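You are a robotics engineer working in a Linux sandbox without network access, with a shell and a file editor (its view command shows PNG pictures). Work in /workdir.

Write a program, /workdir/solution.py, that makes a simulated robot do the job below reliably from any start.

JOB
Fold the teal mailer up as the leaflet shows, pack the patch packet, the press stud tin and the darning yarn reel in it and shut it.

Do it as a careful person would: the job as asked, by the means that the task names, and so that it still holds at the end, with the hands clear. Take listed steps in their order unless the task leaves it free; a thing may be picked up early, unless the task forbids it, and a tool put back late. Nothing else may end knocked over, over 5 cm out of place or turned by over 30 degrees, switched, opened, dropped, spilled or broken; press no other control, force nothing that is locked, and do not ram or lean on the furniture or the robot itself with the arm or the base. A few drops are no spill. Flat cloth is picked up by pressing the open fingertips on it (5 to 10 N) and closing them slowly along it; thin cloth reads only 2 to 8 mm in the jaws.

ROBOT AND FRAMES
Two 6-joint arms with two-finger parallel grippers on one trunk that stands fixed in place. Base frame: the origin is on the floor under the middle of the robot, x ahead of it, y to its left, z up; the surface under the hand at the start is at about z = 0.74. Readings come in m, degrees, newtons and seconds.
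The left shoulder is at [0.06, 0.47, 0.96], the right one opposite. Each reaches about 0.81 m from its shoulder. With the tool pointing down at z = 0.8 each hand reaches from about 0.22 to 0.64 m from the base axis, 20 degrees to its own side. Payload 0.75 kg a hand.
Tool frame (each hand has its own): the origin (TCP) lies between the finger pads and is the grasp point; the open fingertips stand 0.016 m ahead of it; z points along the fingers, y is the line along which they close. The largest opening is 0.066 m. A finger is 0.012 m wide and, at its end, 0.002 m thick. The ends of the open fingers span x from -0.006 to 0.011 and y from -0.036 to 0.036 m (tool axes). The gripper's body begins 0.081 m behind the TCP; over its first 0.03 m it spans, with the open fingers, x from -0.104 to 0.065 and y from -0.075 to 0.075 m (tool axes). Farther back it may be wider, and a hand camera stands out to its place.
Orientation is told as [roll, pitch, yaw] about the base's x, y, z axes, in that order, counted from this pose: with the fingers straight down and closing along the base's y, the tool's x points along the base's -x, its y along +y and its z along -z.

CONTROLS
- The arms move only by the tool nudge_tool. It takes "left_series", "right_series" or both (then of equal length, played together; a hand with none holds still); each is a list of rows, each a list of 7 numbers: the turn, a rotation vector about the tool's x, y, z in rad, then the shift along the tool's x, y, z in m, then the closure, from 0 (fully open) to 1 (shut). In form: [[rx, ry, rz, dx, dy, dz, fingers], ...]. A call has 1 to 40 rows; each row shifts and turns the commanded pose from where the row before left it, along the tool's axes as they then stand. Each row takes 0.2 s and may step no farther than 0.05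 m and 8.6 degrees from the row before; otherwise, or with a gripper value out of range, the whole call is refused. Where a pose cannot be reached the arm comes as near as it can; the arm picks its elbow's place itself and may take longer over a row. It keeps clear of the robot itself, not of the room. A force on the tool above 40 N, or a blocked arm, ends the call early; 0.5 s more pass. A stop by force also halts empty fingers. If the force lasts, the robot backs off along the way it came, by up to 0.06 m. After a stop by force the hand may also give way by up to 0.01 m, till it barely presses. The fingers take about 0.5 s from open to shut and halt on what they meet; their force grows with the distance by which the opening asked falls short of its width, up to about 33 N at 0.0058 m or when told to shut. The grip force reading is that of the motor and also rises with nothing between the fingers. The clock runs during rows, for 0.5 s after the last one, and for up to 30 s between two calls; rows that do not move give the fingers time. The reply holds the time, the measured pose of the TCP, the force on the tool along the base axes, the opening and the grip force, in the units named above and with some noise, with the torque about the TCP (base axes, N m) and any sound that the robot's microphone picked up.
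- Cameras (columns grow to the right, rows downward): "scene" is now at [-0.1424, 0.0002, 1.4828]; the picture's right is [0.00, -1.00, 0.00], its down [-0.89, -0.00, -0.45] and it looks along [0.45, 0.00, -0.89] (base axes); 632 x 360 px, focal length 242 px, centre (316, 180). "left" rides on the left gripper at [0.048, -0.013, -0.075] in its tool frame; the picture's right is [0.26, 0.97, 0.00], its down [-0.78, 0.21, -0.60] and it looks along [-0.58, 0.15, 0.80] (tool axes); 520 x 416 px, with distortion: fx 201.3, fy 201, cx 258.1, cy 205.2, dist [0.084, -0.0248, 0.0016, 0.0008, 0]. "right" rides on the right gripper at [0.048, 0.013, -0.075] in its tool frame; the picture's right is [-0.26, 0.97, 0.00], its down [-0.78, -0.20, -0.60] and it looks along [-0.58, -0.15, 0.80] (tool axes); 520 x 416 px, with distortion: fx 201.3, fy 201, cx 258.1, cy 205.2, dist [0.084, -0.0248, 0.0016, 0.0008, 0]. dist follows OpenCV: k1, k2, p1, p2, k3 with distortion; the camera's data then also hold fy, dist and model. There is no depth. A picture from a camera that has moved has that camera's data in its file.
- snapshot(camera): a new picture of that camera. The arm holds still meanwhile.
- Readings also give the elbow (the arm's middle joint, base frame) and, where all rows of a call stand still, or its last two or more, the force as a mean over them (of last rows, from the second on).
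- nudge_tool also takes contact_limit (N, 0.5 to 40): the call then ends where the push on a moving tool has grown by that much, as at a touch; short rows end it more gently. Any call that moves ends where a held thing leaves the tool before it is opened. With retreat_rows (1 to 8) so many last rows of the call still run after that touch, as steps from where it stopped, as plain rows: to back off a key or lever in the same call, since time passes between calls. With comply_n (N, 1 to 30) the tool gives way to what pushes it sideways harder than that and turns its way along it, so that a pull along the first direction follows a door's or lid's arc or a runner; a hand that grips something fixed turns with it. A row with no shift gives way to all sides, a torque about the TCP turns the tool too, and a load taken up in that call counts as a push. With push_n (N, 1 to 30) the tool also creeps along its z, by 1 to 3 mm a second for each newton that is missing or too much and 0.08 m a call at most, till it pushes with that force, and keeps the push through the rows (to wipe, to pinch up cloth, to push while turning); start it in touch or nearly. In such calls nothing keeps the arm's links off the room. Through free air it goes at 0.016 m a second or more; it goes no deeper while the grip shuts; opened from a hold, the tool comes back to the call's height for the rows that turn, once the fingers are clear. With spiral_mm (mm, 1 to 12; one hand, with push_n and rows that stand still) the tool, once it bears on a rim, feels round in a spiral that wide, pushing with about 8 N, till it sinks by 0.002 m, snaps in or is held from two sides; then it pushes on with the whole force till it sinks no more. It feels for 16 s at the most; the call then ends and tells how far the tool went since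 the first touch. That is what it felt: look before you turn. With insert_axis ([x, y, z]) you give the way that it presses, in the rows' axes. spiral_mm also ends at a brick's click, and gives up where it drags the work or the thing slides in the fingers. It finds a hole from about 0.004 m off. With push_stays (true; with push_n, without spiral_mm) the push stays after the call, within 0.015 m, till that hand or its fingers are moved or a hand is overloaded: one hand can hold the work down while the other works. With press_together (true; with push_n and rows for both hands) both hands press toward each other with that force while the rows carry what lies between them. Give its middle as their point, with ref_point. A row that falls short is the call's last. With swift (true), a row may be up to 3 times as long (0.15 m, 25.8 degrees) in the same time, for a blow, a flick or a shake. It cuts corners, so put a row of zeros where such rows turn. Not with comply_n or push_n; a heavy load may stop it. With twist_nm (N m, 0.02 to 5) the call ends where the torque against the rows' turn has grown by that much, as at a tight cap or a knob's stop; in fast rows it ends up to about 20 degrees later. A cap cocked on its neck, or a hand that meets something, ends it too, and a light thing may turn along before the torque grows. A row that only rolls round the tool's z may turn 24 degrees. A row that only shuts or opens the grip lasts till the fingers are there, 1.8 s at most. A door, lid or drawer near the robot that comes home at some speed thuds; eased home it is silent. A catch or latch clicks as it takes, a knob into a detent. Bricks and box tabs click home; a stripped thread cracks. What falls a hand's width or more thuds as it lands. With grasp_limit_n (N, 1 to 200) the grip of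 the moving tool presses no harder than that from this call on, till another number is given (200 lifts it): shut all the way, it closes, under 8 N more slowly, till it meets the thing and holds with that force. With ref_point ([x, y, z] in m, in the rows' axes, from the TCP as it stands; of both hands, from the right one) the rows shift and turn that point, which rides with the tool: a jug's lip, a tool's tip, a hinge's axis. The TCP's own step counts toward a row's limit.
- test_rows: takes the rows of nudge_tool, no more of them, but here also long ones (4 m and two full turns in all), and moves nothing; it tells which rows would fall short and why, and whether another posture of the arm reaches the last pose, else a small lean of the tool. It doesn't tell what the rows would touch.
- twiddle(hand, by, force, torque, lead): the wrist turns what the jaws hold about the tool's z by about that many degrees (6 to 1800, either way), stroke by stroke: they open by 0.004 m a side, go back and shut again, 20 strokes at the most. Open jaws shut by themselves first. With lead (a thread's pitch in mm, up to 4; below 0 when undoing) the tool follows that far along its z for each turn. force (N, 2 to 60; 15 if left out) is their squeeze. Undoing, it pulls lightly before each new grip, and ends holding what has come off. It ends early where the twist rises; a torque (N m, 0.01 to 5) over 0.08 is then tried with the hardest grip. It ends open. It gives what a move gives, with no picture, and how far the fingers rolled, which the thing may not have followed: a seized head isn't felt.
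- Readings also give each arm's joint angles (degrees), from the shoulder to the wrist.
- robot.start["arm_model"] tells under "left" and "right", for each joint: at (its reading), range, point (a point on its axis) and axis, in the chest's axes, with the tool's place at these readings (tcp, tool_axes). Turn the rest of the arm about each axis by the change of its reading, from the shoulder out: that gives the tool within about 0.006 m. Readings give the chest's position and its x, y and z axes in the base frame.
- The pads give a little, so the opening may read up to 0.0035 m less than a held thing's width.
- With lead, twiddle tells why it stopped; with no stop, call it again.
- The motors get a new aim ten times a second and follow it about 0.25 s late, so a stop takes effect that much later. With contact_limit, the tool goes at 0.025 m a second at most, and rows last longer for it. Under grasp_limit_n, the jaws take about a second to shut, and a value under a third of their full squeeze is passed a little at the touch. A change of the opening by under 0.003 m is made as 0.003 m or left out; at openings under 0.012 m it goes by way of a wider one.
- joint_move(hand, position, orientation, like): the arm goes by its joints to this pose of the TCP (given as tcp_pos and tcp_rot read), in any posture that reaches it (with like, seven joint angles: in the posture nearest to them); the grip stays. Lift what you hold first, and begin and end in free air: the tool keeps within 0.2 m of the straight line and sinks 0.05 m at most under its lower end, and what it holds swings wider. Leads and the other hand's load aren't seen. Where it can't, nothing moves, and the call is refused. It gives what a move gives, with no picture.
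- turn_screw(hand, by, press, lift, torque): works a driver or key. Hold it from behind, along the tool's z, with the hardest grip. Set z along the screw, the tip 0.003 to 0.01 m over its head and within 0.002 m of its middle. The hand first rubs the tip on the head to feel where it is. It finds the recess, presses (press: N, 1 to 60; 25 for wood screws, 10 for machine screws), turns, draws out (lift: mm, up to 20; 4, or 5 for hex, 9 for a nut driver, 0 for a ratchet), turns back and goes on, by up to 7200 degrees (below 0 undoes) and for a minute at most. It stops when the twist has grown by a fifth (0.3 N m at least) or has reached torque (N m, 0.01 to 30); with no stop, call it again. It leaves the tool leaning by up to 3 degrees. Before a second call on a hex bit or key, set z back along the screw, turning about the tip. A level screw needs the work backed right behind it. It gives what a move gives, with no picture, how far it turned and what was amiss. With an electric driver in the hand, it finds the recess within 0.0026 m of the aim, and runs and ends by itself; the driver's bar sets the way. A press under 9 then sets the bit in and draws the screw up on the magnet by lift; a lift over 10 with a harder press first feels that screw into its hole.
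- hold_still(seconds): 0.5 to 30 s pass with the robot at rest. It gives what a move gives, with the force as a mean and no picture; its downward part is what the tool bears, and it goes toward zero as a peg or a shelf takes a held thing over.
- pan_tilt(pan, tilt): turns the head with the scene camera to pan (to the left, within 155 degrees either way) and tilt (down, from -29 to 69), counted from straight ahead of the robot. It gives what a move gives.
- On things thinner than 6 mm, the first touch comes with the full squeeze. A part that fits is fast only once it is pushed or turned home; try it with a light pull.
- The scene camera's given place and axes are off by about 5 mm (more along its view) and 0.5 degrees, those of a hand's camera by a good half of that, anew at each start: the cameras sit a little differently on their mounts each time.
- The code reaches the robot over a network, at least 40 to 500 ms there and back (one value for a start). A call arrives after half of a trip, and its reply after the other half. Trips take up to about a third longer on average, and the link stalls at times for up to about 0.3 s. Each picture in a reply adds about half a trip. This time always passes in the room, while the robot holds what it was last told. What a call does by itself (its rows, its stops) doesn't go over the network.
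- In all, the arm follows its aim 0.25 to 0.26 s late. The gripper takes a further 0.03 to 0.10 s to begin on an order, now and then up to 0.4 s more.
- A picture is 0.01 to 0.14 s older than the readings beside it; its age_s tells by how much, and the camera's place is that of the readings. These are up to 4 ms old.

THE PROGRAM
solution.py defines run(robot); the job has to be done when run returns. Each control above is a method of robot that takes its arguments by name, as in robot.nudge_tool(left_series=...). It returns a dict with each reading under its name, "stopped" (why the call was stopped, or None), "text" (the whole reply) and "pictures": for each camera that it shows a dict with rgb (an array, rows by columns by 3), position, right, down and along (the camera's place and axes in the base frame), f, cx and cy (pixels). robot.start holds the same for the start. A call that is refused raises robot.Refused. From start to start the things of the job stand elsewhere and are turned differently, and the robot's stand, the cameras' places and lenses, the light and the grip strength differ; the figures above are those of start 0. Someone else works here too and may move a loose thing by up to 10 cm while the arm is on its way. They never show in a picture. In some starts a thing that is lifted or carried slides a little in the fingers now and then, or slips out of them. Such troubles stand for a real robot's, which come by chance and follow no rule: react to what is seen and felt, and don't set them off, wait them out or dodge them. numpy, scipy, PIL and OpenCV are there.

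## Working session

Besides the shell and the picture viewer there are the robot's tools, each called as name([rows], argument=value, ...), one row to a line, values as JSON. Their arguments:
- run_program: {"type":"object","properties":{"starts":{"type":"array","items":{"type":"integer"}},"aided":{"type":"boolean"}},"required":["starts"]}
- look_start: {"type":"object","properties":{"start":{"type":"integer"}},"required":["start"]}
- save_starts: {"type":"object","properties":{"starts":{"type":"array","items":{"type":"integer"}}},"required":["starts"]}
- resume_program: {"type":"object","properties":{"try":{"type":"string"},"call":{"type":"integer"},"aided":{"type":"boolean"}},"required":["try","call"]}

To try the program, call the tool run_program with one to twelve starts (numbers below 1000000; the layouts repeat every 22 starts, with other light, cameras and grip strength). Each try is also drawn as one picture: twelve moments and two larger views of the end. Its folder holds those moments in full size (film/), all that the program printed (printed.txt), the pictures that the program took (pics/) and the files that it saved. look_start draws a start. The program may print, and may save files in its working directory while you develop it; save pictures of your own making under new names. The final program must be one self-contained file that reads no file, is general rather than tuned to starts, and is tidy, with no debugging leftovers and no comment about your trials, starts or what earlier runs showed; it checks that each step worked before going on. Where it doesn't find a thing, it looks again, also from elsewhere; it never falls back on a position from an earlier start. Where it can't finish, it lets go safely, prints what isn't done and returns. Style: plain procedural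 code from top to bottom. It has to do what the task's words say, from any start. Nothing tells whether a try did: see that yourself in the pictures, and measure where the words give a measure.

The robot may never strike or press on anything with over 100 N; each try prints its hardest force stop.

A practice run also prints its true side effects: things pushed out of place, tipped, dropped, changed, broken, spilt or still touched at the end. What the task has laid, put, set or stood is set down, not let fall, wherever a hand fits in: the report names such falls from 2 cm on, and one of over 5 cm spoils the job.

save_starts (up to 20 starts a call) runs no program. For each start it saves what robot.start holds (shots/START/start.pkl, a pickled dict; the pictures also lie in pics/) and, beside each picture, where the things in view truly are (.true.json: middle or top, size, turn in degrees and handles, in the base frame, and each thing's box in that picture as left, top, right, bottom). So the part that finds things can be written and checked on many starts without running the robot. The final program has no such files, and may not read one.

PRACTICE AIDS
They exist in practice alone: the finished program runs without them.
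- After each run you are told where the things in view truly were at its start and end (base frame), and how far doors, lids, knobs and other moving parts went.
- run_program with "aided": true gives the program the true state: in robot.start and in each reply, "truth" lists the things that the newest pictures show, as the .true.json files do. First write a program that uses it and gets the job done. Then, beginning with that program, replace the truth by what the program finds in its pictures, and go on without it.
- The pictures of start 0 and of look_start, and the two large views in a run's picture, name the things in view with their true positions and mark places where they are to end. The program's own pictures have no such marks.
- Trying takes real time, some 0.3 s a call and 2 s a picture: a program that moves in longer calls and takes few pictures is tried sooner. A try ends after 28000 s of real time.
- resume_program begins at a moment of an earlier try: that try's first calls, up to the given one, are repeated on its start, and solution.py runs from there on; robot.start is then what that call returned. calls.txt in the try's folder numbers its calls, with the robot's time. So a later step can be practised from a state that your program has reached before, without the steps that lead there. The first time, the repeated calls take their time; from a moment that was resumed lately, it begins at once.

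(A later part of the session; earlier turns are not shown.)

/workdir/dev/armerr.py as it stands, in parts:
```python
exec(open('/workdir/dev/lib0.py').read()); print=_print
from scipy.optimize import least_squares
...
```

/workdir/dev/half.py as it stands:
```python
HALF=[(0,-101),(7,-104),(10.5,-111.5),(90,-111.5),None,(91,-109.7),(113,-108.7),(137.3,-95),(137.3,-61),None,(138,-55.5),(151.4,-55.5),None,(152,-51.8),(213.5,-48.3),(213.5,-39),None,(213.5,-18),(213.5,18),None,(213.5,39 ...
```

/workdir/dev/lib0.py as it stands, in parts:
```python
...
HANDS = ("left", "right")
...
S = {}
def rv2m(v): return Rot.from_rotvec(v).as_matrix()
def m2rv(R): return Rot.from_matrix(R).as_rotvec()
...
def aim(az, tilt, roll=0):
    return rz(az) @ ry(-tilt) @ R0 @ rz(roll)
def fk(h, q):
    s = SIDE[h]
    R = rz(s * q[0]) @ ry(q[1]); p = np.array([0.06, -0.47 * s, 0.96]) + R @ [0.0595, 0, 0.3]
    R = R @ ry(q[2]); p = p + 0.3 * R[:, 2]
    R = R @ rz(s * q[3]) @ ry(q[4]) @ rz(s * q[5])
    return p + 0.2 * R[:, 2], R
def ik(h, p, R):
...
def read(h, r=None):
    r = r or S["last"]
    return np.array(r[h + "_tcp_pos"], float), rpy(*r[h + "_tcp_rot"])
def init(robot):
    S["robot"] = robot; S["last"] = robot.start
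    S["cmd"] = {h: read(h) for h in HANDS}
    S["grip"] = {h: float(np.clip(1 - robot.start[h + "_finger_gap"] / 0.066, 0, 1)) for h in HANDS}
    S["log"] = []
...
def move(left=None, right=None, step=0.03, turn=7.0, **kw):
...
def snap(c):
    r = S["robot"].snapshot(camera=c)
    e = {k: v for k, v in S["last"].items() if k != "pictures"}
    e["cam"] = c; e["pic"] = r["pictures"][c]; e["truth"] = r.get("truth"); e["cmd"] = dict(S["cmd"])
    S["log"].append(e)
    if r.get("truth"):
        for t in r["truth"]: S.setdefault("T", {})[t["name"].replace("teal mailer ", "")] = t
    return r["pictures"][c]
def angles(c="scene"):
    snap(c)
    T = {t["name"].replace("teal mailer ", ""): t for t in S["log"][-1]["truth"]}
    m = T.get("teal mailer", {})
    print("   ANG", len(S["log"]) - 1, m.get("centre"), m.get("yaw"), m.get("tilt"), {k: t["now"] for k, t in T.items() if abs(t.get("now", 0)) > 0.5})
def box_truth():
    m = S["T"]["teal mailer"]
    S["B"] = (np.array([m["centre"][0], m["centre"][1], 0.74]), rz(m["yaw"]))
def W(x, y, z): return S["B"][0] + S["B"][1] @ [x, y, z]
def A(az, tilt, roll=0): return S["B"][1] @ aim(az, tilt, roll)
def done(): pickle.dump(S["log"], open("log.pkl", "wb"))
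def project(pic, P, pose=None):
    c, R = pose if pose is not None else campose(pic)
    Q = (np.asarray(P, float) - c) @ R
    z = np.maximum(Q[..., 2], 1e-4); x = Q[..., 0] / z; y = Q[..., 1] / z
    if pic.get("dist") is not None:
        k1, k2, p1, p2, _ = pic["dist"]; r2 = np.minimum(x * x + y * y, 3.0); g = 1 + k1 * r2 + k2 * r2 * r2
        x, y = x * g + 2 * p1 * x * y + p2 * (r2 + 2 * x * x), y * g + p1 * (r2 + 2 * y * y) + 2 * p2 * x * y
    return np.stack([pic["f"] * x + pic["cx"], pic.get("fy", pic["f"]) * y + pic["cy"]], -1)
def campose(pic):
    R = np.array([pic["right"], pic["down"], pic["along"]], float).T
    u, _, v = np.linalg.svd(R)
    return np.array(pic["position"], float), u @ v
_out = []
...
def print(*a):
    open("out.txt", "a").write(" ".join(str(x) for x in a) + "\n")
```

```bash
cd /workdir
cat > dev/lib1.py <<'E'
CAL = {"left": np.array([-1.1, 0, -0.2, 3.5, 0, 1.1]), "right": np.array([-0.7, 0.5, -0.6, 1.7, 0.9, 1.0])}
OFF = {"left": np.array([1.1, -0.7, -1.2]) / 1000, "right": np.array([-0.5, 2.2, 0.9]) / 1000}
def dq_of(h, q):
    p, R = fk(h, q); w = p - 0.2 * R[:, 2]; rr = np.hypot(w[0] - 0.06, abs(w[1]) - 0.47)
    d = CAL[h].copy(); d[1] += 4 * (rr - 0.45); d[2] -= 0.9 * (np.sin(np.radians(q[1] + q[2])) - 0.85); d[4] -= 1.5 * np.hypot(R[0, 2], R[1, 2]) * np.cos(np.radians(q[3]))
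    return d
def true(h, r=None):
    q = ik(h, *read(h, r)); p, R = fk(h, q + dq_of(h, q)); return p + OFF[h], R
def motor(h, p, R):
    q = ik(h, p - OFF[h], R); return fk(h, q - dq_of(h, q))
def tip(h, x, y, z, R, tp, g=None):
    return (*motor(h, W(x, y, z) - R @ tp, R), g)
def where(h, tp):
    p, R = true(h); return S["B"][1].T @ (p + R @ tp - S["B"][0])
def st(tag, h, tp):
    r = S["last"]; p, R = read(h); pc, Rc = S["cmd"][h]; Rb = S["B"][1]
    print(tag, h[0], "t", r["t"], "tip", (where(h, tp) * 1000).round(1), "err", (Rb.T @ (p + R @ tp - pc - Rc @ tp) * 1000).round(1), "F", (Rb.T @ r[h + "_ft_force"]).round(1), "gap", r[h + "_finger_gap"], r["stopped"] or "")
TIP = np.array([0.002, 0, 0.016])
HOLD = (None, None)
E
cat > dev/e3.py <<'E'
def run(robot):
    init(robot)
    park={"left":([0.35,0.33,1.0],aim(-30,0)),"right":([0.35,-0.33,1.0],aim(30,0))}
    move(left=[park["left"]],right=[park["right"]])
    robot.pan_tilt(pan=0,tilt=52)
    angles(); box_truth()
    Rr=A(150,30,0); Rl=A(0,30,-90); LP=np.array([0.002,0.033,0.016])
    move(right=[tip("right",0.0,0,0.05,Rr,TIP,1.0)],left=[tip("left",-0.226,0,0.05,Rl,LP,0.0)])
    for z in (0.01,0.0,-0.005,-0.01,-0.015):
        move(right=[tip("right",0.0,0,z,Rr,TIP),HOLD],step=0.01); st("press %g"%z,"right",TIP)
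    for z in (0.01,0.0,-0.003,-0.006):
        move(left=[tip("left",-0.226,0,z,Rl,LP),HOLD],step=0.01); st("down %g"%z,"left",LP)
    snap("left")
    for x in (-0.22,-0.215,-0.21,-0.205,-0.2):
        move(left=[tip("left",x,0,-0.004,Rl,LP),HOLD],step=0.005); st("in %g"%x,"left",LP)
    angles("left")
    for x,z in ((-0.2,0.005),(-0.2,0.012),(-0.2,0.02),(-0.197,0.03),(-0.19,0.04),(-0.18,0.05)):
        move(left=[tip("left",x,0,z,Rl,LP),HOLD],step=0.005); st("up %g"%z,"left",LP); angles("left")
    angles()
    done()
E
cat dev/lib0.py dev/lib1.py dev/e3.py > solution.py
```

```text
(no output)
```

run_program(starts=[6], aided=true)

```text
start 6: the program ran to its end; ended at 33 s after 33 calls; force stops 0; side effects: mk box is still touched; picture: runs/005_start6/film.png
truly, at the start (base frame, m): teal mailer middle [0.371, -0.022, 0.741], turned -92.0 degrees; patch packet middle [0.523, 0.274, 0.749], turned 18.0 degrees; teal mailer inside top [0.375, -0.022, 0.743], turned -92.0 degrees; press stud tin middle [0.378, -0.311, 0.75], turned -125.0 degrees; darning yarn reel middle [0.505, -0.221, 0.755], turned -123.0 degrees; teal mailer right front ear middle [0.286, -0.133, 0.741], turned to -0.0 degrees (shut 90.0, open 0.0); teal mailer right outer wall middle [0.367, -0.144, 0.741], turned to -0.0 degrees (shut 90.0, open 0.0); teal mailer right wall top middle [0.367, -0.176, 0.741], turned to 0.0 degrees (shut 90.0, open 0.0); teal mailer right inner wall middle [0.366, -0.208, 0.741], turned to 0.0 degrees (shut 90.0, open 0.0); teal mailer left outer wall middle [0.375, 0.101, 0.741], turned to -0.0 degrees (shut 90.0, open 0.0); teal mailer left front ear middle [0.293, 0.094, 0.741], turned to -0.0 degrees (shut 90.0,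 open 0.0); teal mailer left wall top middle [0.376, 0.133, 0.741], turned to 0.0 degrees (shut 90.0, open 0.0); teal mailer right back ear middle [0.449, -0.138, 0.741], turned to 0.0 degrees (shut 90.0, open 0.0); teal mailer front wall middle [0.288, -0.019, 0.741], turned to 0.0 degrees (shut 90.0, open 0.0); teal mailer left inner wall middle [0.377, 0.165, 0.741], turned to 0.0 degrees (shut 90.0, open 0.0); teal mailer left back ear middle [0.456, 0.09, 0.741], turned to 0.0 degrees (shut 90.0, open 0.0)
truly, at the end (base frame, m): teal mailer middle [0.378, -0.023, 0.741], turned -92.0 degrees; patch packet middle [0.523, 0.274, 0.749], turned 18.0 degrees; teal mailer inside top [0.382, -0.023, 0.743], turned -92.0 degrees; press stud tin middle [0.378, -0.311, 0.75], turned -125.0 degrees; darning yarn reel middle [0.505, -0.221, 0.755], turned -123.0 degrees; teal mailer left wall top middle [0.383, 0.132, 0.742], turned to 0.5 degrees (shut 90.0, open 0.0); teal mailer left inner wall middle [0.384, 0.164, 0.742], turned to 0.6 degrees (shut 90.0, open 0.0); teal mailer front wall middle [0.295, -0.02, 0.742], turned to 0.0 degrees (shut 90.0, open 0.0); teal mailer left outer wall middle [0.382, 0.099, 0.742], turned to 0.1 degrees (shut 90.0, open 0.0); teal mailer back wall middle [0.461, -0.026, 0.742], turned to 0.0 degrees (shut 90.0, open 0.0); teal mailer left front ear middle [0.3, 0.093, 0.742], turned to 0.0 degrees (shut 90.0, open 0.0); teal mailer right outer wall middle [0.374, -0.145, 0.742], turned to 0.0 degrees (shut 90.0, open 0.0); teal mailer left back ear middle [0.463, 0.088, 0.742], turned to 0.0 degrees (shut 90.0, open 0.0); teal mailer right front ear middle [0.293, -0.134, 0.742], turned to 0.0 degrees (shut 90.0, open 0.0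); teal mailer right back ear middle [0.456, -0.139, 0.742], turned to 0.1 degrees (shut 90.0, open 0.0); teal mailer right wall top middle [0.373, -0.178, 0.742], turned to -0.0 degrees (shut 90.0, open 0.0)
truly, parts that move: teal mailer right front ear turns from 90 (shut) to 0 (open) degrees: -0 at the start, -0 to -0 on the way, 0 at the end; teal mailer right outer wall turns from 90 (shut) to 0 (open) degrees: -0 at the start, -0 to -0 on the way, 0 at the end; teal mailer right wall top turns from 90 (shut) to 0 (open) degrees: 0 at the start, 0 to 0 on the way, -0 at the end; teal mailer right inner wall turns from 90 (shut) to 0 (open) degrees: 0 at the start, 0 to 0 on the way, 0 at the end; teal mailer left outer wall turns from 90 (shut) to 0 (open) degrees: -0 at the start, -0 to 1.6 on the way, 0.1 at the end; teal mailer left front ear turns from 90 (shut) to 0 (open) degrees: -0 at the start, -0 to -0 on the way, 0 at the end; teal mailer left wall top turns from 90 (shut) to 0 (open) degrees: 0 at the start, -0.1 to 2.4 on the way, 0.5 at the end; teal mailer right back ear turns from 90 (shut) to 0 (open) degrees: 0 at the start, 0 to 0.1 on the way, 0.1 at the end
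```

```bash
cd /workdir; cat > sh.py <<'E'
import sys,glob,os,cv2,numpy as np
# usage: sh.py run name1 name2 ... (prefixes in pics/; or film:NN) ; cols via c=N, scale s=
a=sys.argv[1:]; run=sorted(glob.glob('runs/'+a[0]+'*'))[-1]; cols=3; sc=1.0; fs=[]
allp=sorted(glob.glob(run+'/pics/*.png'))
for x in a[1:]:
    if x.startswith('c='): cols=int(x[2:])
    elif x.startswith('s='): sc=float(x[2:])
    elif x.startswith('film:'): fs+=sorted(glob.glob(run+'/film/'+x[5:]+'*'))
    elif x.startswith('#'):
        fs+=eval('allp[3:]['+x[1:]+']') if ':' in x else [allp[3:][int(x[1:])]]
    else: fs+=sorted(glob.glob(run+'/pics/'+x+'*.png'))
ims=[]
for f in fs:
    im=cv2.imread(f)
    if 'scene' in f or 'film' in f:
        h,w=im.shape[:2]; cx=w//2; cy=int(h*0.46); hw=int(w*0.2); hh=int(hw*0.8); im=im[cy-hh:cy+hh,cx-hw:cx+hw]
    else: im=im[::-1,::-1]
    im=cv2.resize(im,(int(520*sc),int(416*sc)),interpolation=cv2.INTER_CUBIC)
    im=(255*(im/255.)**0.8).astype(np.uint8)
    cv2.putText(im,os.path.basename(f)[:-4],(4,16),0,0.55,(0,255,255),2); ims.append(im)
cols=min(cols,len(ims))
while len(ims)%cols: ims.append(ims[0]*0)
cv2.imwrite('v/a.png',np.vstack([np.hstack(ims[i:i+cols]) for i in range(0,len(ims),cols)]))
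E
cat runs/005_start6/out.txt; python3 sh.py 005 '#1' '#2' '#4' '#-1' c=2 s=1.2
```

```text
   ANG 0 [0.371, -0.022, 0.741] -92.0 0 {}
press 0.01 r t 8.4 tip [-0.5  1.6 16.1] err [-0.4  1.6  6. ] F [ 3.1 -1.7  4.8] gap 0.0 
press 0 r t 9.5 tip [-0.3  1.1  5.6] err [-0.2  1.1  5.5] F [ 8.8 -6.6  8.5] gap 0.0 
press -0.005 r t 10.6 tip [-2.9  2.5  5.6] err [-2.7  2.4 10.5] F [ 5.8 -4.4 10.6] gap 0.0 
press -0.01 r t 11.7 tip [-3.7  3.4  5.1] err [-3.5  3.1 14.9] F [11.5 -7.4 17.1] gap 0.0 
press -0.015 r t 12.7 tip [-6.2  4.8  5.4] err [-5.9  4.5 20.2] F [13.9 -8.5 20.2] gap 0.0 
down 0.01 l t 14.6 tip [-222.2    1.7   17. ] err [3.8 1.6 6.9] F [-3.5 -2.8  5.7] gap 0.066 
down 0 l t 15.6 tip [-222.5    0.3    7.4] err [3.4 0.2 7.3] F [-4.3 -5.8  6.6] gap 0.066 
down -0.003 l t 16.7 tip [-222.7   -1.1    2.8] err [ 3.2 -1.3  5.7] F [-5.3 -7.2  6.3] gap 0.066 
down -0.006 l t 17.7 tip [-222.5   -0.6    0.5] err [ 3.4 -0.7  6.4] F [-4.4 -7.2  8.6] gap 0.066 
in -0.22 l t 19.1 tip [-219.7   -0.5    1.1] err [ 0.2 -0.6  5. ] F [-8.6 -9.6  5.1] gap 0.066 
in -0.215 l t 20.2 tip [-219.3    0.3    0.5] err [-4.4  0.2  4.4] F [-13.6 -10.8   8.5] gap 0.066 
in -0.21 l t 21.2 tip [-219.1    1.1    0.4] err [-9.1  1.1  4.3] F [-20.9 -12.1  14.9] gap 0.066 
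in -0.205 l t 22.2 tip [-215.8    3.5    0.3] err [-10.8   3.5   4.2] F [-20.4 -12.1  10.8] gap 0.066 
in -0.2 l t 23.3 tip [-211.3    5.5    0.3] err [-11.1   5.4   4.2] F [-22.1 -11.3  12.4] gap 0.066 
   ANG 2 [0.378, -0.023, 0.741] -93.0 0 {}
up 0.005 l t 24.7 tip [-211.4    4.9    0.4] err [-11.1   5.   -4.5] F [-13.9  -3.6  -2.4] gap 0.066 
   ANG 3 [0.378, -0.023, 0.741] -93.0 0 {}
up 0.012 l t 26.2 tip [-210.5    1.7    0.6] err [-10.3   1.8 -11.2] F [ -5.2   6.3 -10.4] gap 0.066 
   ANG 4 [0.378, -0.023, 0.741] -92.0 0 {}
up 0.02 l t 27.6 tip [-210.1    1.8    8.4] err [ -9.9   1.9 -11.4] F [-6.4  6.2 -8. ] gap 0.066 
   ANG 5 [0.378, -0.023, 0.741] -92.0 0 {'left inner wall': 2.3, 'left wall top': 2.4, 'left outer wall': 1.6}
up 0.03 l t 29.3 tip [-199.7   -5.7   18. ] err [ -2.7  -5.6 -11.8] F [-1.1 -2.2 -8.7] gap 0.066 
   ANG 6 [0.378, -0.023, 0.741] -92.0 0 {'left inner wall': 0.6}
up 0.04 l t 30.9 tip [-193.6   -5.5   28.5] err [ -3.7  -5.5 -11.3] F [-1.7 -1.5 -9. ] gap 0.066 
   ANG 7 [0.378, -0.023, 0.741] -92.0 0 {'left inner wall': 0.6}
up 0.05 l t 32.7 tip [-184.8   -5.6   39.3] err [ -5.   -5.4 -10.5] F [-1.3 -1.3 -8.8] gap 0.066 
   ANG 8 [0.378, -0.023, 0.741] -92.0 0 {'left inner wall': 0.6}
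   ANG 9 [0.378, -0.023, 0.741] -92.0 0 {'left inner wall': 0.6}
```

View /workdir/v/a.png

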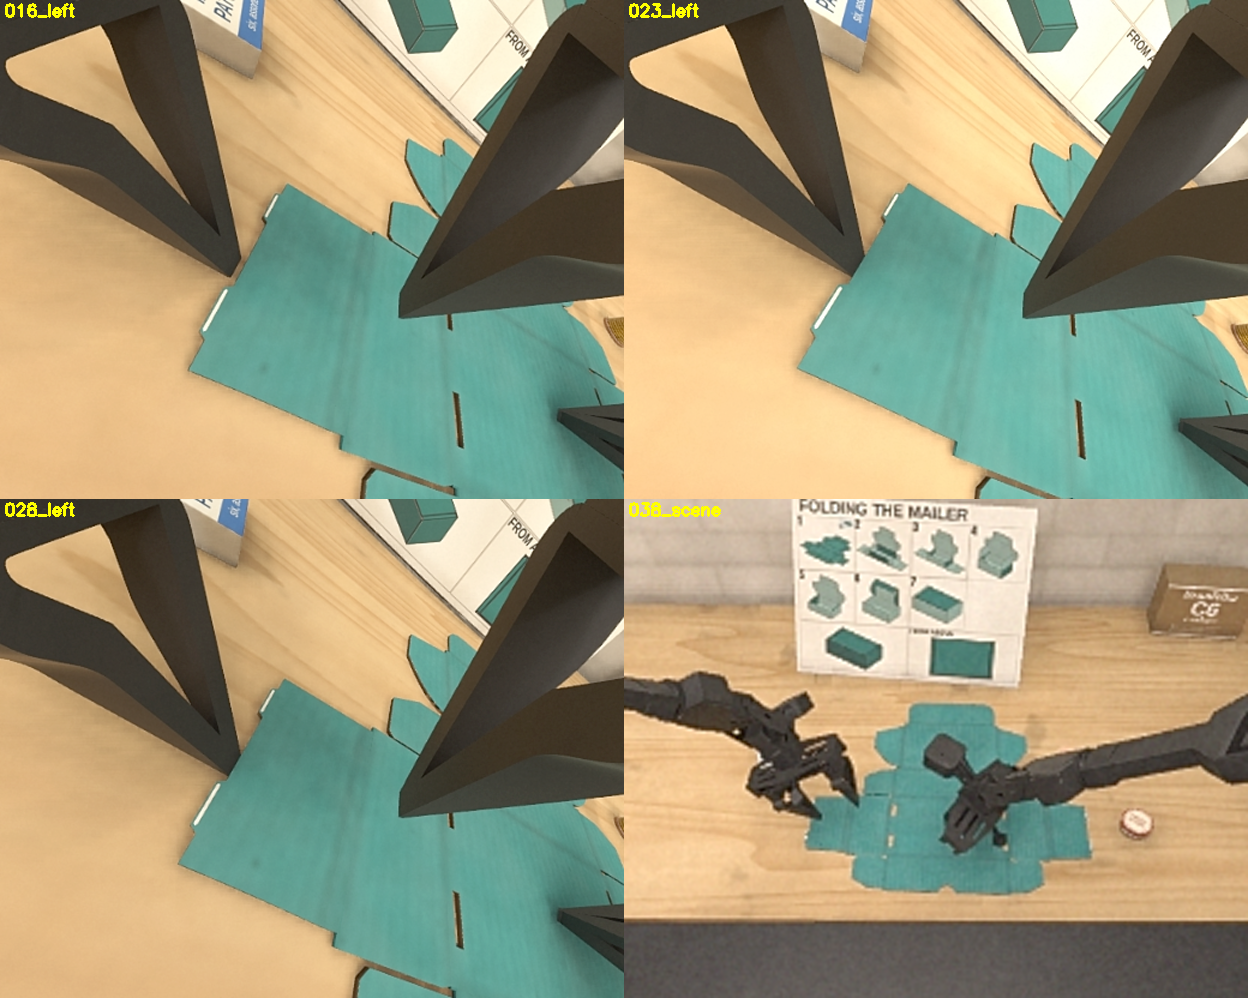

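```bash
cd /workdir; cat > dev/plat.py <<'E'
exec(open('/workdir/dev/lib0.py').read()); print=_print
import json
def load(p):
    d=json.load(open(p+'.json')); d['rgb']=cv2.imread(p+'.png')[...,::-1]; return d
ims=[]
for p in ['runs/003_start6/pics/013_left','shots/1/pics/000_left','shots/2/pics/000_left','shots/6/pics/000_scene','shots/1/pics/000_scene','shots/2/pics/000_scene']:
    pic=load(p)
    xs=np.arange(0.35,0.05,-0.001); ys=np.arange(0.3,-0.2,-0.001)
    Y,X=np.meshgrid(ys,xs); uv=project(pic,np.stack([X,Y,X*0+0.74],-1)).astype(np.float32)
    im=cv2.remap(pic['rgb'],uv[...,0],uv[...,1],cv2.INTER_CUBIC); im=(255*(im/255.)**0.6).astype(np.uint8)
    for x in (0.1,0.15,0.2,0.25): cv2.line(im,(0,int((0.35-x)*1000)),(500,int((0.35-x)*1000)),(255,0,0),1); cv2.putText(im,str(x),(2,int((0.35-x)*1000)),0,0.4,(255,255,0))
    print(p,pic['position']); ims.append(im)
cv2.imwrite('v/a.png',np.vstack([np.hstack(ims[:3]),np.hstack(ims[3:])])[...,::-1])
E
python3 dev/plat.py; python3 - <<'E'
import cv2,numpy as np
a=cv2.imread('/workdir/runs/003_start6/pics/016_left.png');b=cv2.imread('/workdir/runs/003_start6/pics/018_left.png')
im=np.hstack([cv2.resize(x,None,fx=2,fy=2,interpolation=cv2.INTER_CUBIC) for x in (a,b)]); im=(255*(im/255.)**0.55).astype(np.uint8)
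for o in (0,1040):
  for x in range(0,520,50):
    for y in range(0,416,50): cv2.circle(im,(o+2*x,2*y),2,(0,0,255),-1)
    cv2.putText(im,str(x),(o+2*x,12),0,0.45,(0,0,255))
for y in range(50,416,50): cv2.putText(im,str(y),(2,2*y),0,0.45,(0,0,255))
cv2.imwrite('/workdir/v/h.png',im)
E
```

```text
runs/003_start6/pics/013_left [0.352, 0.0794, 0.9912]
shots/1/pics/000_left [0.2284, 0.0711, 1.1263]
shots/2/pics/000_left [0.2933, 0.0825, 1.0707]
shots/6/pics/000_scene [-0.1318, -0.0196, 1.4971]
shots/1/pics/000_scene [-0.1322, -0.0216, 1.4975]
shots/2/pics/000_scene [-0.135, 0.0104, 1.4912]
```

View /workdir/v/a.png

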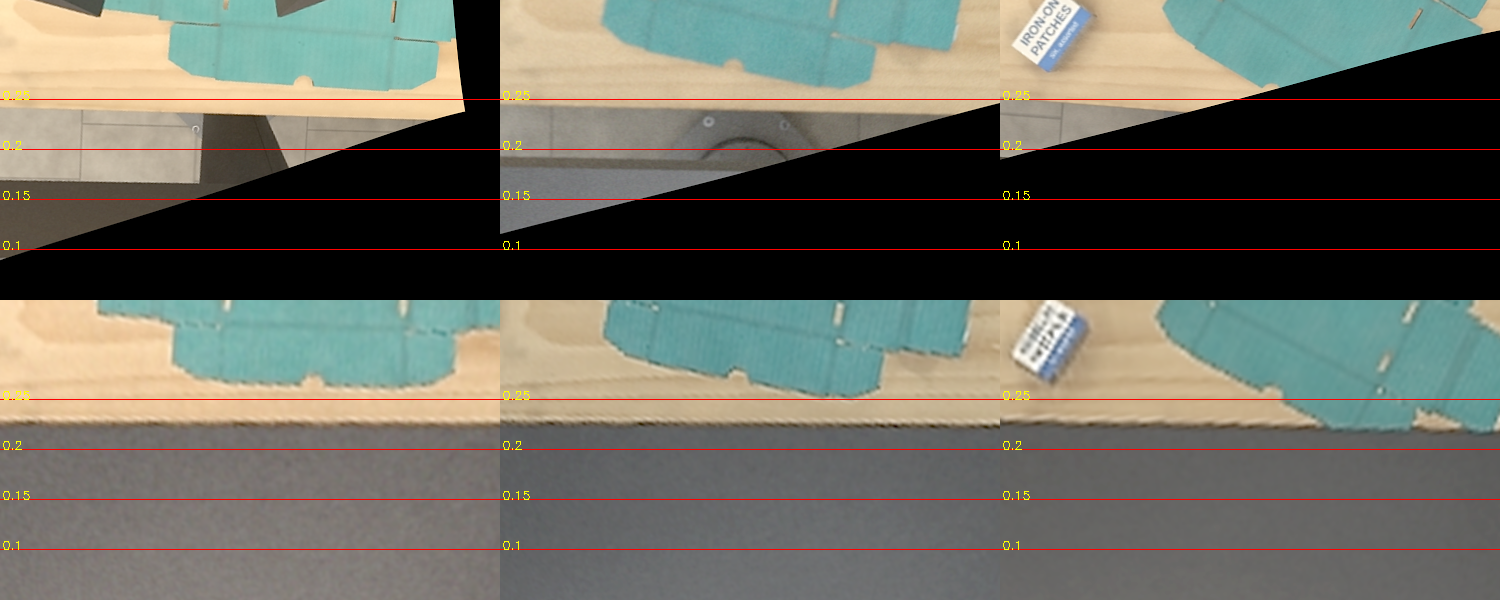

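View /workdir/v/h.png

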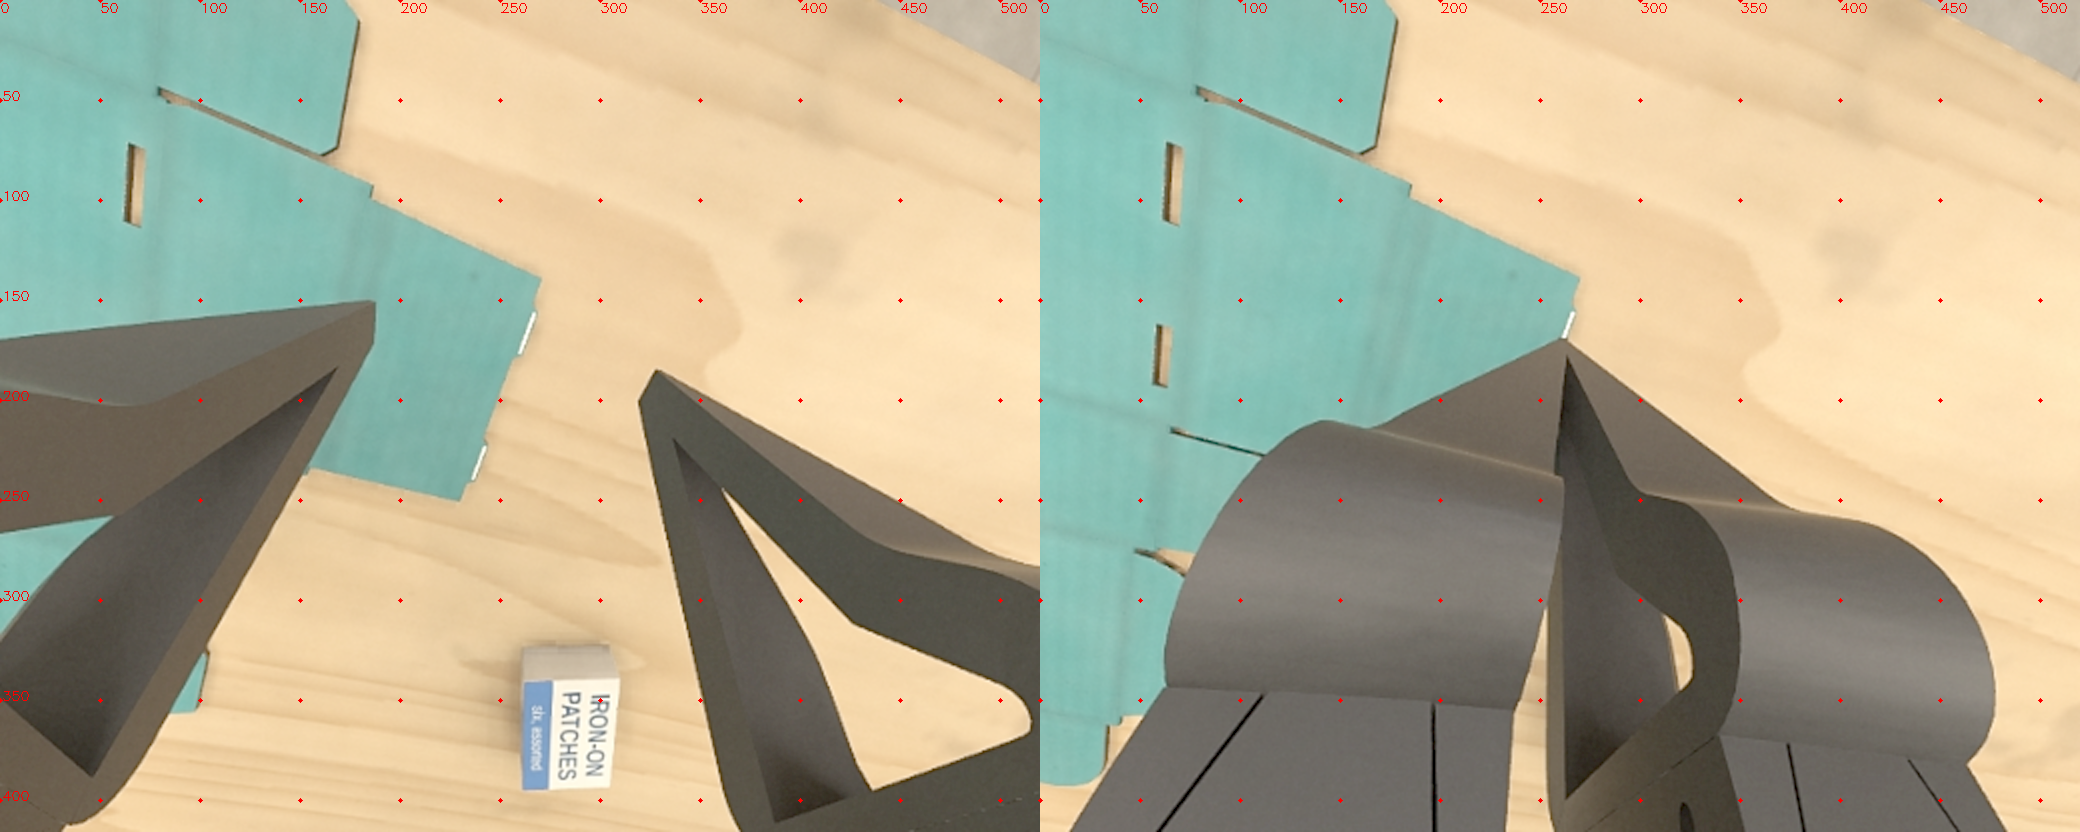

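```bash
cd /workdir; cat >> dev/lib0.py <<'E'
def rays(pic, uv, pose=None):
    c, R = pose if pose is not None else campose(pic)
    uv = np.asarray(uv, float).reshape(-1, 1, 2)
    K = np.array([[pic["f"], 0, pic["cx"]], [0, pic.get("fy", pic["f"]), pic["cy"]], [0, 0, 1]])
    n = cv2.undistortPoints(uv, K, np.array(pic["dist"], float) if pic.get("dist") is not None else None)[:, 0]
    return c, np.c_[n, np.ones(len(n))] @ R.T
E
python3 - <<'E'
exec(open('/workdir/dev/lib0.py').read()); print=_print
pic=dict(f=201.3,fy=201,cx=258.1,cy=205.2,dist=[0.084,-0.0248,0.0016,0.0008,0])
Rc=np.array([[0.2556,0.9668,0],[-0.7761,0.2051,-0.5964],[-0.5765,0.1525,0.8027]]).T
pose=(np.array([0.0485,-0.0133,-0.0747]),Rc)
def tri(a,b,sh):
    c,d=rays(pic,[a,b],pose); A=np.c_[d[0],-d[1]]; t=np.linalg.lstsq(A,-np.array([0,sh,0]),rcond=None)[0]; return ((c+t[0]*d[0])*1000).round(1),((c+t[1]*d[1]-[0,sh,0]+[0,sh,0])*1000).round(1)
def on(uv,y):
    c,d=rays(pic,uv,pose); return ((c+d*((y-c[1])/d[:,1])[:,None])*1000).round(1)
print('+y finger'); print(on([(328,185),(319.5,201),(337,219),(436,270),(480,280),(519,296),(365,400),(427,312),(515,360)],0.033))
print('-y finger'); print(on([(187,150.5),(187,171),(168,184),(70,203),(0,196),(70,380),(40,412)],-0.033))
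print('closed'); print(on([(262,169),(263,178),(300,245),(335,258),(350,310),(340,367)],0.0))
# outer corner of +y finger in closed picture lies on the +x flank: intersect with flank plane
for uv in [(372,253),(410,261),(477,345),(466,381),(168,213),(140,211),(64,343),(340,367)]:
    c,d=rays(pic,[uv],pose); print(uv,[((c+d[0]*(x-c[0])/d[0,0])*1000).round(0) for x in (0.02,0.025,0.03)])
E
```

```text
+y finger
[[  7.5  33.   11.3]
 [ -2.2  33.   10.9]
 [  3.1  33.   -9.4]
 [ 21.5  33.  -46.7]
 [ 26.4  33.  -52.1]
 [ 28.9  33.  -56.4]
 [-16.7  33.  -60. ]
 [ 13.9  33.  -51.9]
 [ 22.   33.  -62.6]]
-y finger
[[ 10.9 -33.    4.5]
 [  0.6 -33.    6.2]
 [  7.9 -33.  -17. ]
 [ 26.5 -33.  -52.3]
 [ 32.1 -33.  -58.7]
 [ -5.  -33.  -62.7]
 [ -0.8 -33.  -67.5]]
closed
[[  5.7   0.   15.4]
 [  6.8   0.    4.5]
 [ 25.6   0.  -51.5]
 [ 32.6   0.  -59.5]
 [ 31.8   0.  -64.9]
 [ 27.6   0.  -67.9]]
(372, 253) [array([ 20.,  21., -44.]), array([ 25.,  15., -49.]), array([ 30.,   9., -55.])]
(410, 261) [array([ 20.,  30., -44.]), array([ 25.,  22., -49.]), array([ 30.,  15., -55.])]
(477, 345) [array([ 20.,  31., -60.]), array([ 25.,  23., -63.]), array([ 30.,  15., -65.])]
(466, 381) [array([ 20.,  24., -65.]), array([ 25.,  17., -67.]), array([ 30.,  11., -69.])]
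(168, 213) [array([ 20., -24., -44.]), array([ 25., -22., -49.]), array([ 30., -20., -55.])]
(140, 211) [array([ 20., -28., -45.]), array([ 25., -26., -50.]), array([ 30., -23., -55.])]
(64, 343) [array([ 20., -26., -66.]), array([ 25., -24., -67.]), array([ 30., -22., -69.])]
(340, 367) [array([ 20.,   5., -65.]), array([ 25.,   2., -67.]), array([ 30.,  -2., -69.])]
```

```bash
cd /workdir
cat > dev/fric.py <<'E'
exec(open('/workdir/dev/lib0.py').read()); print=_print
import glob
for run in ('004_start6','004_start9'):
  L=pickle.load(open(f'runs/{run}/log.pkl','rb'))
  for h in HANDS:
    rows=[]
    for a,b in zip(L[:-1],L[1:]):
        if b['cam']!=h: continue
        (p0,R0_),(p1,R1)=a['cmd'][h],b['cmd'][h]
        rv=m2rv(R0_.T@R1); q1=ik(h,p1,R1); qa=ik(h,p0+(p1-p0)*0.7,R0_@rv2m(rv*0.7))
        q=ik(h,*read(h,b))
        # jacobian torque
        J=np.zeros((6,6)); p,R=fk(h,q)
        for j in range(6):
            d=np.zeros(6); d[j]=1e-3; pp,RR=fk(h,q+d); J[:3,j]=(pp-p)/np.radians(1e-3); J[3:,j]=m2rv(RR@R.T)/np.radians(1e-3)
        tau=J.T@np.r_[b[h+'_ft_force'],b[h+'_moment']]
        rows.append(np.r_[q1-qa,q-q1,tau,q])
    r=np.array(rows)
    print(run,h)
    for j in range(6):
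        pos=r[:,j]>0.7; neg=r[:,j]<-0.7
        print(' j',j,'pos',r[pos,6+j].round(1),'neg',r[neg,6+j].round(1),'tau~err',np.polyfit(np.radians(r[:,6+j]),r[:,12+j],1).round(1))
E
python3 dev/fric.py
```

```text
004_start6 left
 j 0 pos [-0.2 -0.1 -0.  -0.2  0.  -0.1] neg [ 0.2  0.1  0.5 -0. ] tau~err [-10.3  -0.1]
 j 1 pos [-1.  -1.  -1.  -0.4 -0.9 -1. ] neg [1.8 1.3 1.7 1.3] tau~err [-13.    0.8]
 j 2 pos [-0.4  0.2 -0.8] neg [ 1.1  1.1  1.2 -0.2  0.9  0.9  0.4] tau~err [289.6  -0.9]
 j 3 pos [-0.   0.1  0.4 -0.4 -0.2] neg [0.1 0.5 0.5] tau~err [-10.6   0.1]
 j 4 pos [-0.3 -0.2  0.1 -0.5 -0.7] neg [-0.4  0.6  0.2] tau~err [-34.8   0.5]
 j 5 pos [-0.1 -0.2  0.2 -0.9 -0.2 -0.3] neg [0.2 0.2 0.1 0.1 0.9 0.5] tau~err [ 4.9 -0. ]
004_start6 right
 j 0 pos [-0.  -0.2 -0.3  0.1 -0.1 -0.2] neg [-0.1  0.1  0.4  0.2] tau~err [-20.5  -0.1]
 j 1 pos [-0.5 -1.1 -0.7 -0.7 -0.6 -0.6] neg [1.6 1.7 1.4] tau~err [23.9  0.9]
 j 2 pos [ 0.1 -0.2  0.5] neg [ 0.1  0.8  0.6  0.5  0.4 -0.   0.4] tau~err [179.    0.7]
 j 3 pos [ 0.4  0.1 -0.   1.1 -0.2] neg [0.7 0.4 0.2] tau~err [22.6 -0.1]
 j 4 pos [ 0.  -0.2 -0.3 -0.2 -0.6] neg [ 0.3  0.2 -0.   0.6  0.7] tau~err [188.3   0.5]
 j 5 pos [-0.4 -0.2 -0.5 -0.  -0.1 -0.1] neg [ 0.3  0.2 -0.1 -0.1 -0.6  0.5] tau~err [4.2 0. ]
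004_start9 left
 j 0 pos [ 0.2 -0.3  0.  -0.2 -0.1 -0.1] neg [0.1 0.2 0.6 0.2] tau~err [-12.8  -0. ]
 j 1 pos [-0.8 -0.9 -0.5 -0.9 -0.8 -0.6] neg [1.9 1.7 1.6 1.2] tau~err [7.3 1. ]
 j 2 pos [-0.3 -0.5  0.3] neg [0.4 0.9 0.4 1.2 0.7 0.4] tau~err [347.   -0.1]
 j 3 pos [0.4 0.4 0.4 1.1 0.2] neg [0.5 0.6 0.4] tau~err [24.7 -0.2]
 j 4 pos [-0.2 -0.5 -0.2 -0.2] neg [-0.  -0.   0.1  0. ] tau~err [27.2  0.9]
 j 5 pos [-0.5 -0.4 -0.1 -0.5 -0.3 -0.4] neg [ 0.3  0.1  0.2 -0.  -0.3  0.6] tau~err [ 8.7 -0. ]
004_start9 right
 j 0 pos [-0.2 -0.  -0.2 -0.3 -0.2 -0.2] neg [0.2 0.3 0.3 0.2] tau~err [63. -0.]
 j 1 pos [-0.2 -0.3 -0.2 -0.4 -0.4 -0.4] neg [1.8 1.6 1.4 1.2] tau~err [-4.2  0.9]
 j 2 pos [-0.5 -0.2 -0.5] neg [-0.   0.1 -0.1  0.5  0.4  0.4  0.9] tau~err [265.2   1.2]
 j 3 pos [ 0.1 -0.3 -0.1  0.1 -0.3] neg [ 0.3 -0.1] tau~err [18.1  0.1]
 j 4 pos [ 0.3 -0.   0.  -0.2 -0.5] neg [0.2 0.4 0.6 0.5 0.3] tau~err [178.3   0.4]
 j 5 pos [ 0.3 -0.2 -0.7 -0.3 -0.4 -0. ] neg [0.3 0.4 0.4 0.4 0.2 0.5] tau~err [ 4.7 -0. ]
```

```bash
cd /workdir; cat > dev/lib1.py <<'E'
CAL = {"left": np.array([-1.1, 0, -0.2, 3.5, 0, 1.1]), "right": np.array([-0.7, 0.5, -0.6, 1.7, 0.9, 1.0])}
OFF = {"left": np.array([1.1, -0.7, -1.2]) / 1000, "right": np.array([-0.5, 2.2, 0.9]) / 1000}
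LAG = {h: np.array([[-0.15, -0.7, -0.2, 0.0, -0.25, -0.25], [0.2, 1.55, 0.6, 0.4, 0.3, 0.3]]) for h in HANDS}
def dq_of(h, q):
    p, R = fk(h, q); w = p - 0.2 * R[:, 2]; rr = np.hypot(w[0] - 0.06, abs(w[1]) - 0.47)
    d = CAL[h].copy(); d[1] += 4 * (rr - 0.45); d[2] -= 0.9 * (np.sin(np.radians(q[1] + q[2])) - 0.85); d[4] -= 1.5 * np.hypot(R[0, 2], R[1, 2]) * np.cos(np.radians(q[3]))
    return d
def true(h, r=None):
    q = ik(h, *read(h, r)); p, R = fk(h, q + dq_of(h, q)); return p + OFF[h], R
def motor_q(h, p, R):
    q = ik(h, p - OFF[h], R)
    if q is None: raise RuntimeError("unreachable %s %s" % (h, p))
    return q - dq_of(h, q)
def at(x, y, z, R, tp, g=None, n=None):
    return dict(p=W(x / 1000, y / 1000, z / 1000), R=R, tp=np.array(tp), g=g, n=n)
def atw(p, R, g=None, n=None):
    return dict(p=np.array(p, float), R=R, tp=np.zeros(3), g=g, n=n)
def wait(n=1, g=None): return dict(p=None, R=None, tp=np.zeros(3), g=g, n=n)
def go(left=None, right=None, step=0.025, turn=7.0, **kw):
    ways = {h: w for h, w in (("left", left), ("right", right)) if w}
    D = S.setdefault("des", {}); DIR = S.setdefault("dir", {}); ser = {h: [] for h in ways}
    for h in ways:
        if h not in D: D[h] = true(h); DIR[h] = np.full(6, 0.5)
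    for i in range(max(len(w) for w in ways.values())):
        seg = {}; n = 1
        for h, way in ways.items():
            w = way[i] if i < len(way) else wait()
            p, R = D[h]; a = p + R @ w["tp"]; b = a if w["p"] is None else w["p"]; rv = m2rv(R.T @ (R if w["R"] is None else w["R"]))
            seg[h] = (a, b, R, rv, w)
            n = max(n, w["n"] or 0, 0 if w["n"] else int(np.ceil(max(np.linalg.norm(b - a) / step, np.degrees(np.linalg.norm(rv)) / turn))))
        for h, (a, b, R, rv, w) in seg.items():
            g0 = S["grip"][h]; g1 = g0 if w["g"] is None else w["g"]
            q0 = motor_q(h, *D[h])
            for k in range(1, n + 1):
                Rk = R @ rv2m(rv * k / n); pk = a + (b - a) * k / n - Rk @ w["tp"]
                q = motor_q(h, pk, Rk); v = q - q0; q0 = q
                DIR[h] = np.clip(DIR[h] + v / 0.15, 0, 1)
                pc, Rc = fk(h, q - (DIR[h] * LAG[h][0] + (1 - DIR[h]) * LAG[h][1]))
                p0, R0c = S["cmd"][h]; d = R0c.T @ (pc - p0); r = m2rv(R0c.T @ Rc)
                d *= min(1, 0.0495 / (np.linalg.norm(d) + 1e-12)); r *= min(1, 0.149 / (np.linalg.norm(r) + 1e-12))
                ser[h].append([*r, *d, g0 + (g1 - g0) * k / n]); S["cmd"][h] = (p0 + R0c @ d, R0c @ rv2m(r))
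            D[h] = (pk, Rk); S["grip"][h] = g1
    n = len(next(iter(ser.values())))
    for i in range(0, n, 40):
        S["last"] = S["robot"].nudge_tool(**{h + "_series": [[float(x) for x in r] for r in v[i:i + 40]] for h, v in ser.items()}, **kw)
        for l in S["last"]["text"].split("\n"):
            if not l.startswith(("t:", "left_", "right_", "chest", "head pan", "left joints", "right joints")): print("   >>", l)
    return S["last"]
def where(h, tp):
    p, R = true(h); return S["B"][1].T @ (p + R @ tp - S["B"][0]) * 1000
def st(tag, h, tp):
    r = S["last"]; p, R = true(h); pc, Rc = S["des"][h]; Rb = S["B"][1]
    print(tag, h[0], "t", r["t"], "tip", where(h, tp).round(1), "err", (Rb.T @ (p + R @ tp - pc - Rc @ tp) * 1000).round(1), "F", (Rb.T @ r[h + "_ft_force"]).round(0), "gap", r[h + "_finger_gap"], r["stopped"] or "")
TIP = np.array([0.0, 0, 0.016]); YP = np.array([0.0, 0.033, 0.016]); YM = np.array([0.0, -0.033, 0.016])
PARK = {"left": atw([0.35, 0.33, 1.0], aim(-30, 0)), "right": atw([0.35, -0.33, 1.0], aim(30, 0))}
def begin(robot):
    init(robot)
    go(left=[PARK["left"]], right=[PARK["right"]])
    robot.pan_tilt(pan=0, tilt=52)
    angles(); box_truth()
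E
cat > dev/e4.py <<'E'
def run(robot):
    begin(robot)
    Rr=A(150,25,0)
    go(right=[at(20,0,50,Rr,TIP,1.0),at(20,0,10,Rr,TIP),at(20,0,-3,Rr,TIP,n=3)]); st("press","right",TIP)
    for (ex,y,tilt,push) in [(-137.3,-78,10,4),(-137.3,78,25,4),(-128.5,177,45,4),(-213.5,0,10,4)]:
        angles(); box_truth()
        R=A(0,tilt,-90)
        go(left=[at(ex-9,y,50,R,YP,0.0),at(ex-9,y,12,R,YP),at(ex-7,y,0,R,YP,n=3),wait()]); st("down","left",YP)
        go(left=[at(ex+push,y,0,R,YP,n=3),wait()]); st("in","left",YP); angles("left")
        go(left=[at(ex+push+1,y,8,R,YP,n=1),at(ex+push+4,y,16,R,YP,n=1)]); st("up","left",YP); angles("left")
        go(left=[wait(5)]); angles("left")
        go(left=[at(ex+push+8,y,24,R,YP,n=1)]); st("up2","left",YP); angles("left")
        go(left=[at(ex-15,y,24,R,YP,n=2),at(ex-15,y,50,R,YP,n=2)]); angles("left")
    angles()
    done()
E
cat dev/lib0.py dev/lib1.py dev/e4.py > solution.py
```

```text
(no output)
```

run_program(starts=[6], aided=true)

```text
start 6: the program ran to its end; ended at 54 s after 53 calls; force stops 0; side effects: mk box is still touched; picture: runs/006_start6/film.png
truly, at the start (base frame, m): teal mailer middle [0.371, -0.022, 0.741], turned -92.0 degrees; patch packet middle [0.523, 0.274, 0.749], turned 18.0 degrees; teal mailer inside top [0.375, -0.022, 0.743], turned -92.0 degrees; press stud tin middle [0.378, -0.311, 0.75], turned -125.0 degrees; darning yarn reel middle [0.505, -0.221, 0.755], turned -123.0 degrees; teal mailer right front ear middle [0.286, -0.133, 0.741], turned to -0.0 degrees (shut 90.0, open 0.0); teal mailer right outer wall middle [0.367, -0.144, 0.741], turned to -0.0 degrees (shut 90.0, open 0.0); teal mailer right wall top middle [0.367, -0.176, 0.741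], turned to 0.0 degrees (shut 90.0, open 0.0); teal mailer right inner wall middle [0.366, -0.208, 0.741], turned to 0.0 degrees (shut 90.0, open 0.0); teal mailer left outer wall middle [0.375, 0.101, 0.741], turned to -0.0 degrees (shut 90.0, open 0.0); teal mailer left front ear middle [0.293, 0.094, 0.741], turned to -0.0 degrees (shut 90.0, open 0.0); teal mailer left wall top middle [0.376, 0.133, 0.741], turned to 0.0 degrees (shut 90.0, open 0.0); teal mailer right back ear middle [0.449, -0.138, 0.741], turned to 0.0 degrees (shut 90.0, open 0.0); teal mailer front wall middle [0.288, -0.019, 0.741], turned to 0.0 degrees (shut 90.0, open 0.0); teal mailer left inner wall middle [0.377, 0.165, 0.741], turned to 0.0 degrees (shut 90.0, open 0.0); teal mailer left back ear middle [0.456, 0.09, 0.741], turned to 0.0 degrees (shut 90.0, open 0.0)
truly, at the end (base frame, m): teal mailer middle [0.376, -0.015, 0.741], turned -92.0 degrees; patch packet middle [0.523, 0.274, 0.749], turned 18.0 degrees; teal mailer inside top [0.38, -0.015, 0.743], turned -92.0 degrees; press stud tin middle [0.378, -0.311, 0.75], turned -125.0 degrees; teal mailer left inner wall middle [0.382, 0.171, 0.743], turned to 0.4 degrees (shut 90.0, open 0.0); teal mailer front wall middle [0.293, -0.013, 0.742], turned to 0.0 degrees (shut 90.0, open 0.0); teal mailer left wall top middle [0.381, 0.139, 0.742], turned to 0.6 degrees (shut 90.0, open 0.0); teal mailer back wall middle [0.459, -0.018, 0.742], turned to 0.0 degrees (shut 90.0, open 0.0); teal mailer right outer wall middle [0.372, -0.138, 0.742], turned to 0.0 degrees (shut 90.0, open 0.0); teal mailer left outer wall middle [0.38, 0.107, 0.742], turned to 0.8 degrees (shut 90.0, open 0.0); teal mailer right front ear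 middle [0.29, -0.126, 0.742], turned to 0.0 degrees (shut 90.0, open 0.0); teal mailer right back ear middle [0.454, -0.132, 0.742], turned to 0.0 degrees (shut 90.0, open 0.0); teal mailer right wall top middle [0.371, -0.17, 0.742], turned to -0.0 degrees (shut 90.0, open 0.0); teal mailer left front ear middle [0.298, 0.101, 0.742], turned to 0.0 degrees (shut 90.0, open 0.0); teal mailer left back ear middle [0.461, 0.096, 0.742], turned to 0.0 degrees (shut 90.0, open 0.0); teal mailer right inner wall middle [0.37, -0.202, 0.742], turned to -0.0 degrees (shut 90.0, open 0.0)
truly, parts that move: teal mailer right front ear turns from 90 (shut) to 0 (open) degrees: -0 at the start, -0 to -0 on the way, 0 at the end; teal mailer right outer wall turns from 90 (shut) to 0 (open) degrees: -0 at the start, -0 to -0 on the way, 0 at the end; teal mailer right wall top turns from 90 (shut) to 0 (open) degrees: 0 at the start, 0 to 0 on the way, -0 at the end; teal mailer right inner wall turns from 90 (shut) to 0 (open) degrees: 0 at the start, 0 to 0 on the way, -0 at the end; teal mailer left outer wall turns from 90 (shut) to 0 (open) degrees: -0 at the start, -0 to 0.8 on the way, 0.8 at the end; teal mailer left front ear turns from 90 (shut) to 0 (open) degrees: -0 at the start, -0 to -0 on the way, 0 at the end; teal mailer left wall top turns from 90 (shut) to 0 (open) degrees: 0 at the start, 0 to 0.6 on the way, 0.6 at the end; teal mailer right back ear turns from 90 (shut) to 0 (open) degrees: 0 at the start, 0 to 0 on the way, 0 at the end
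```

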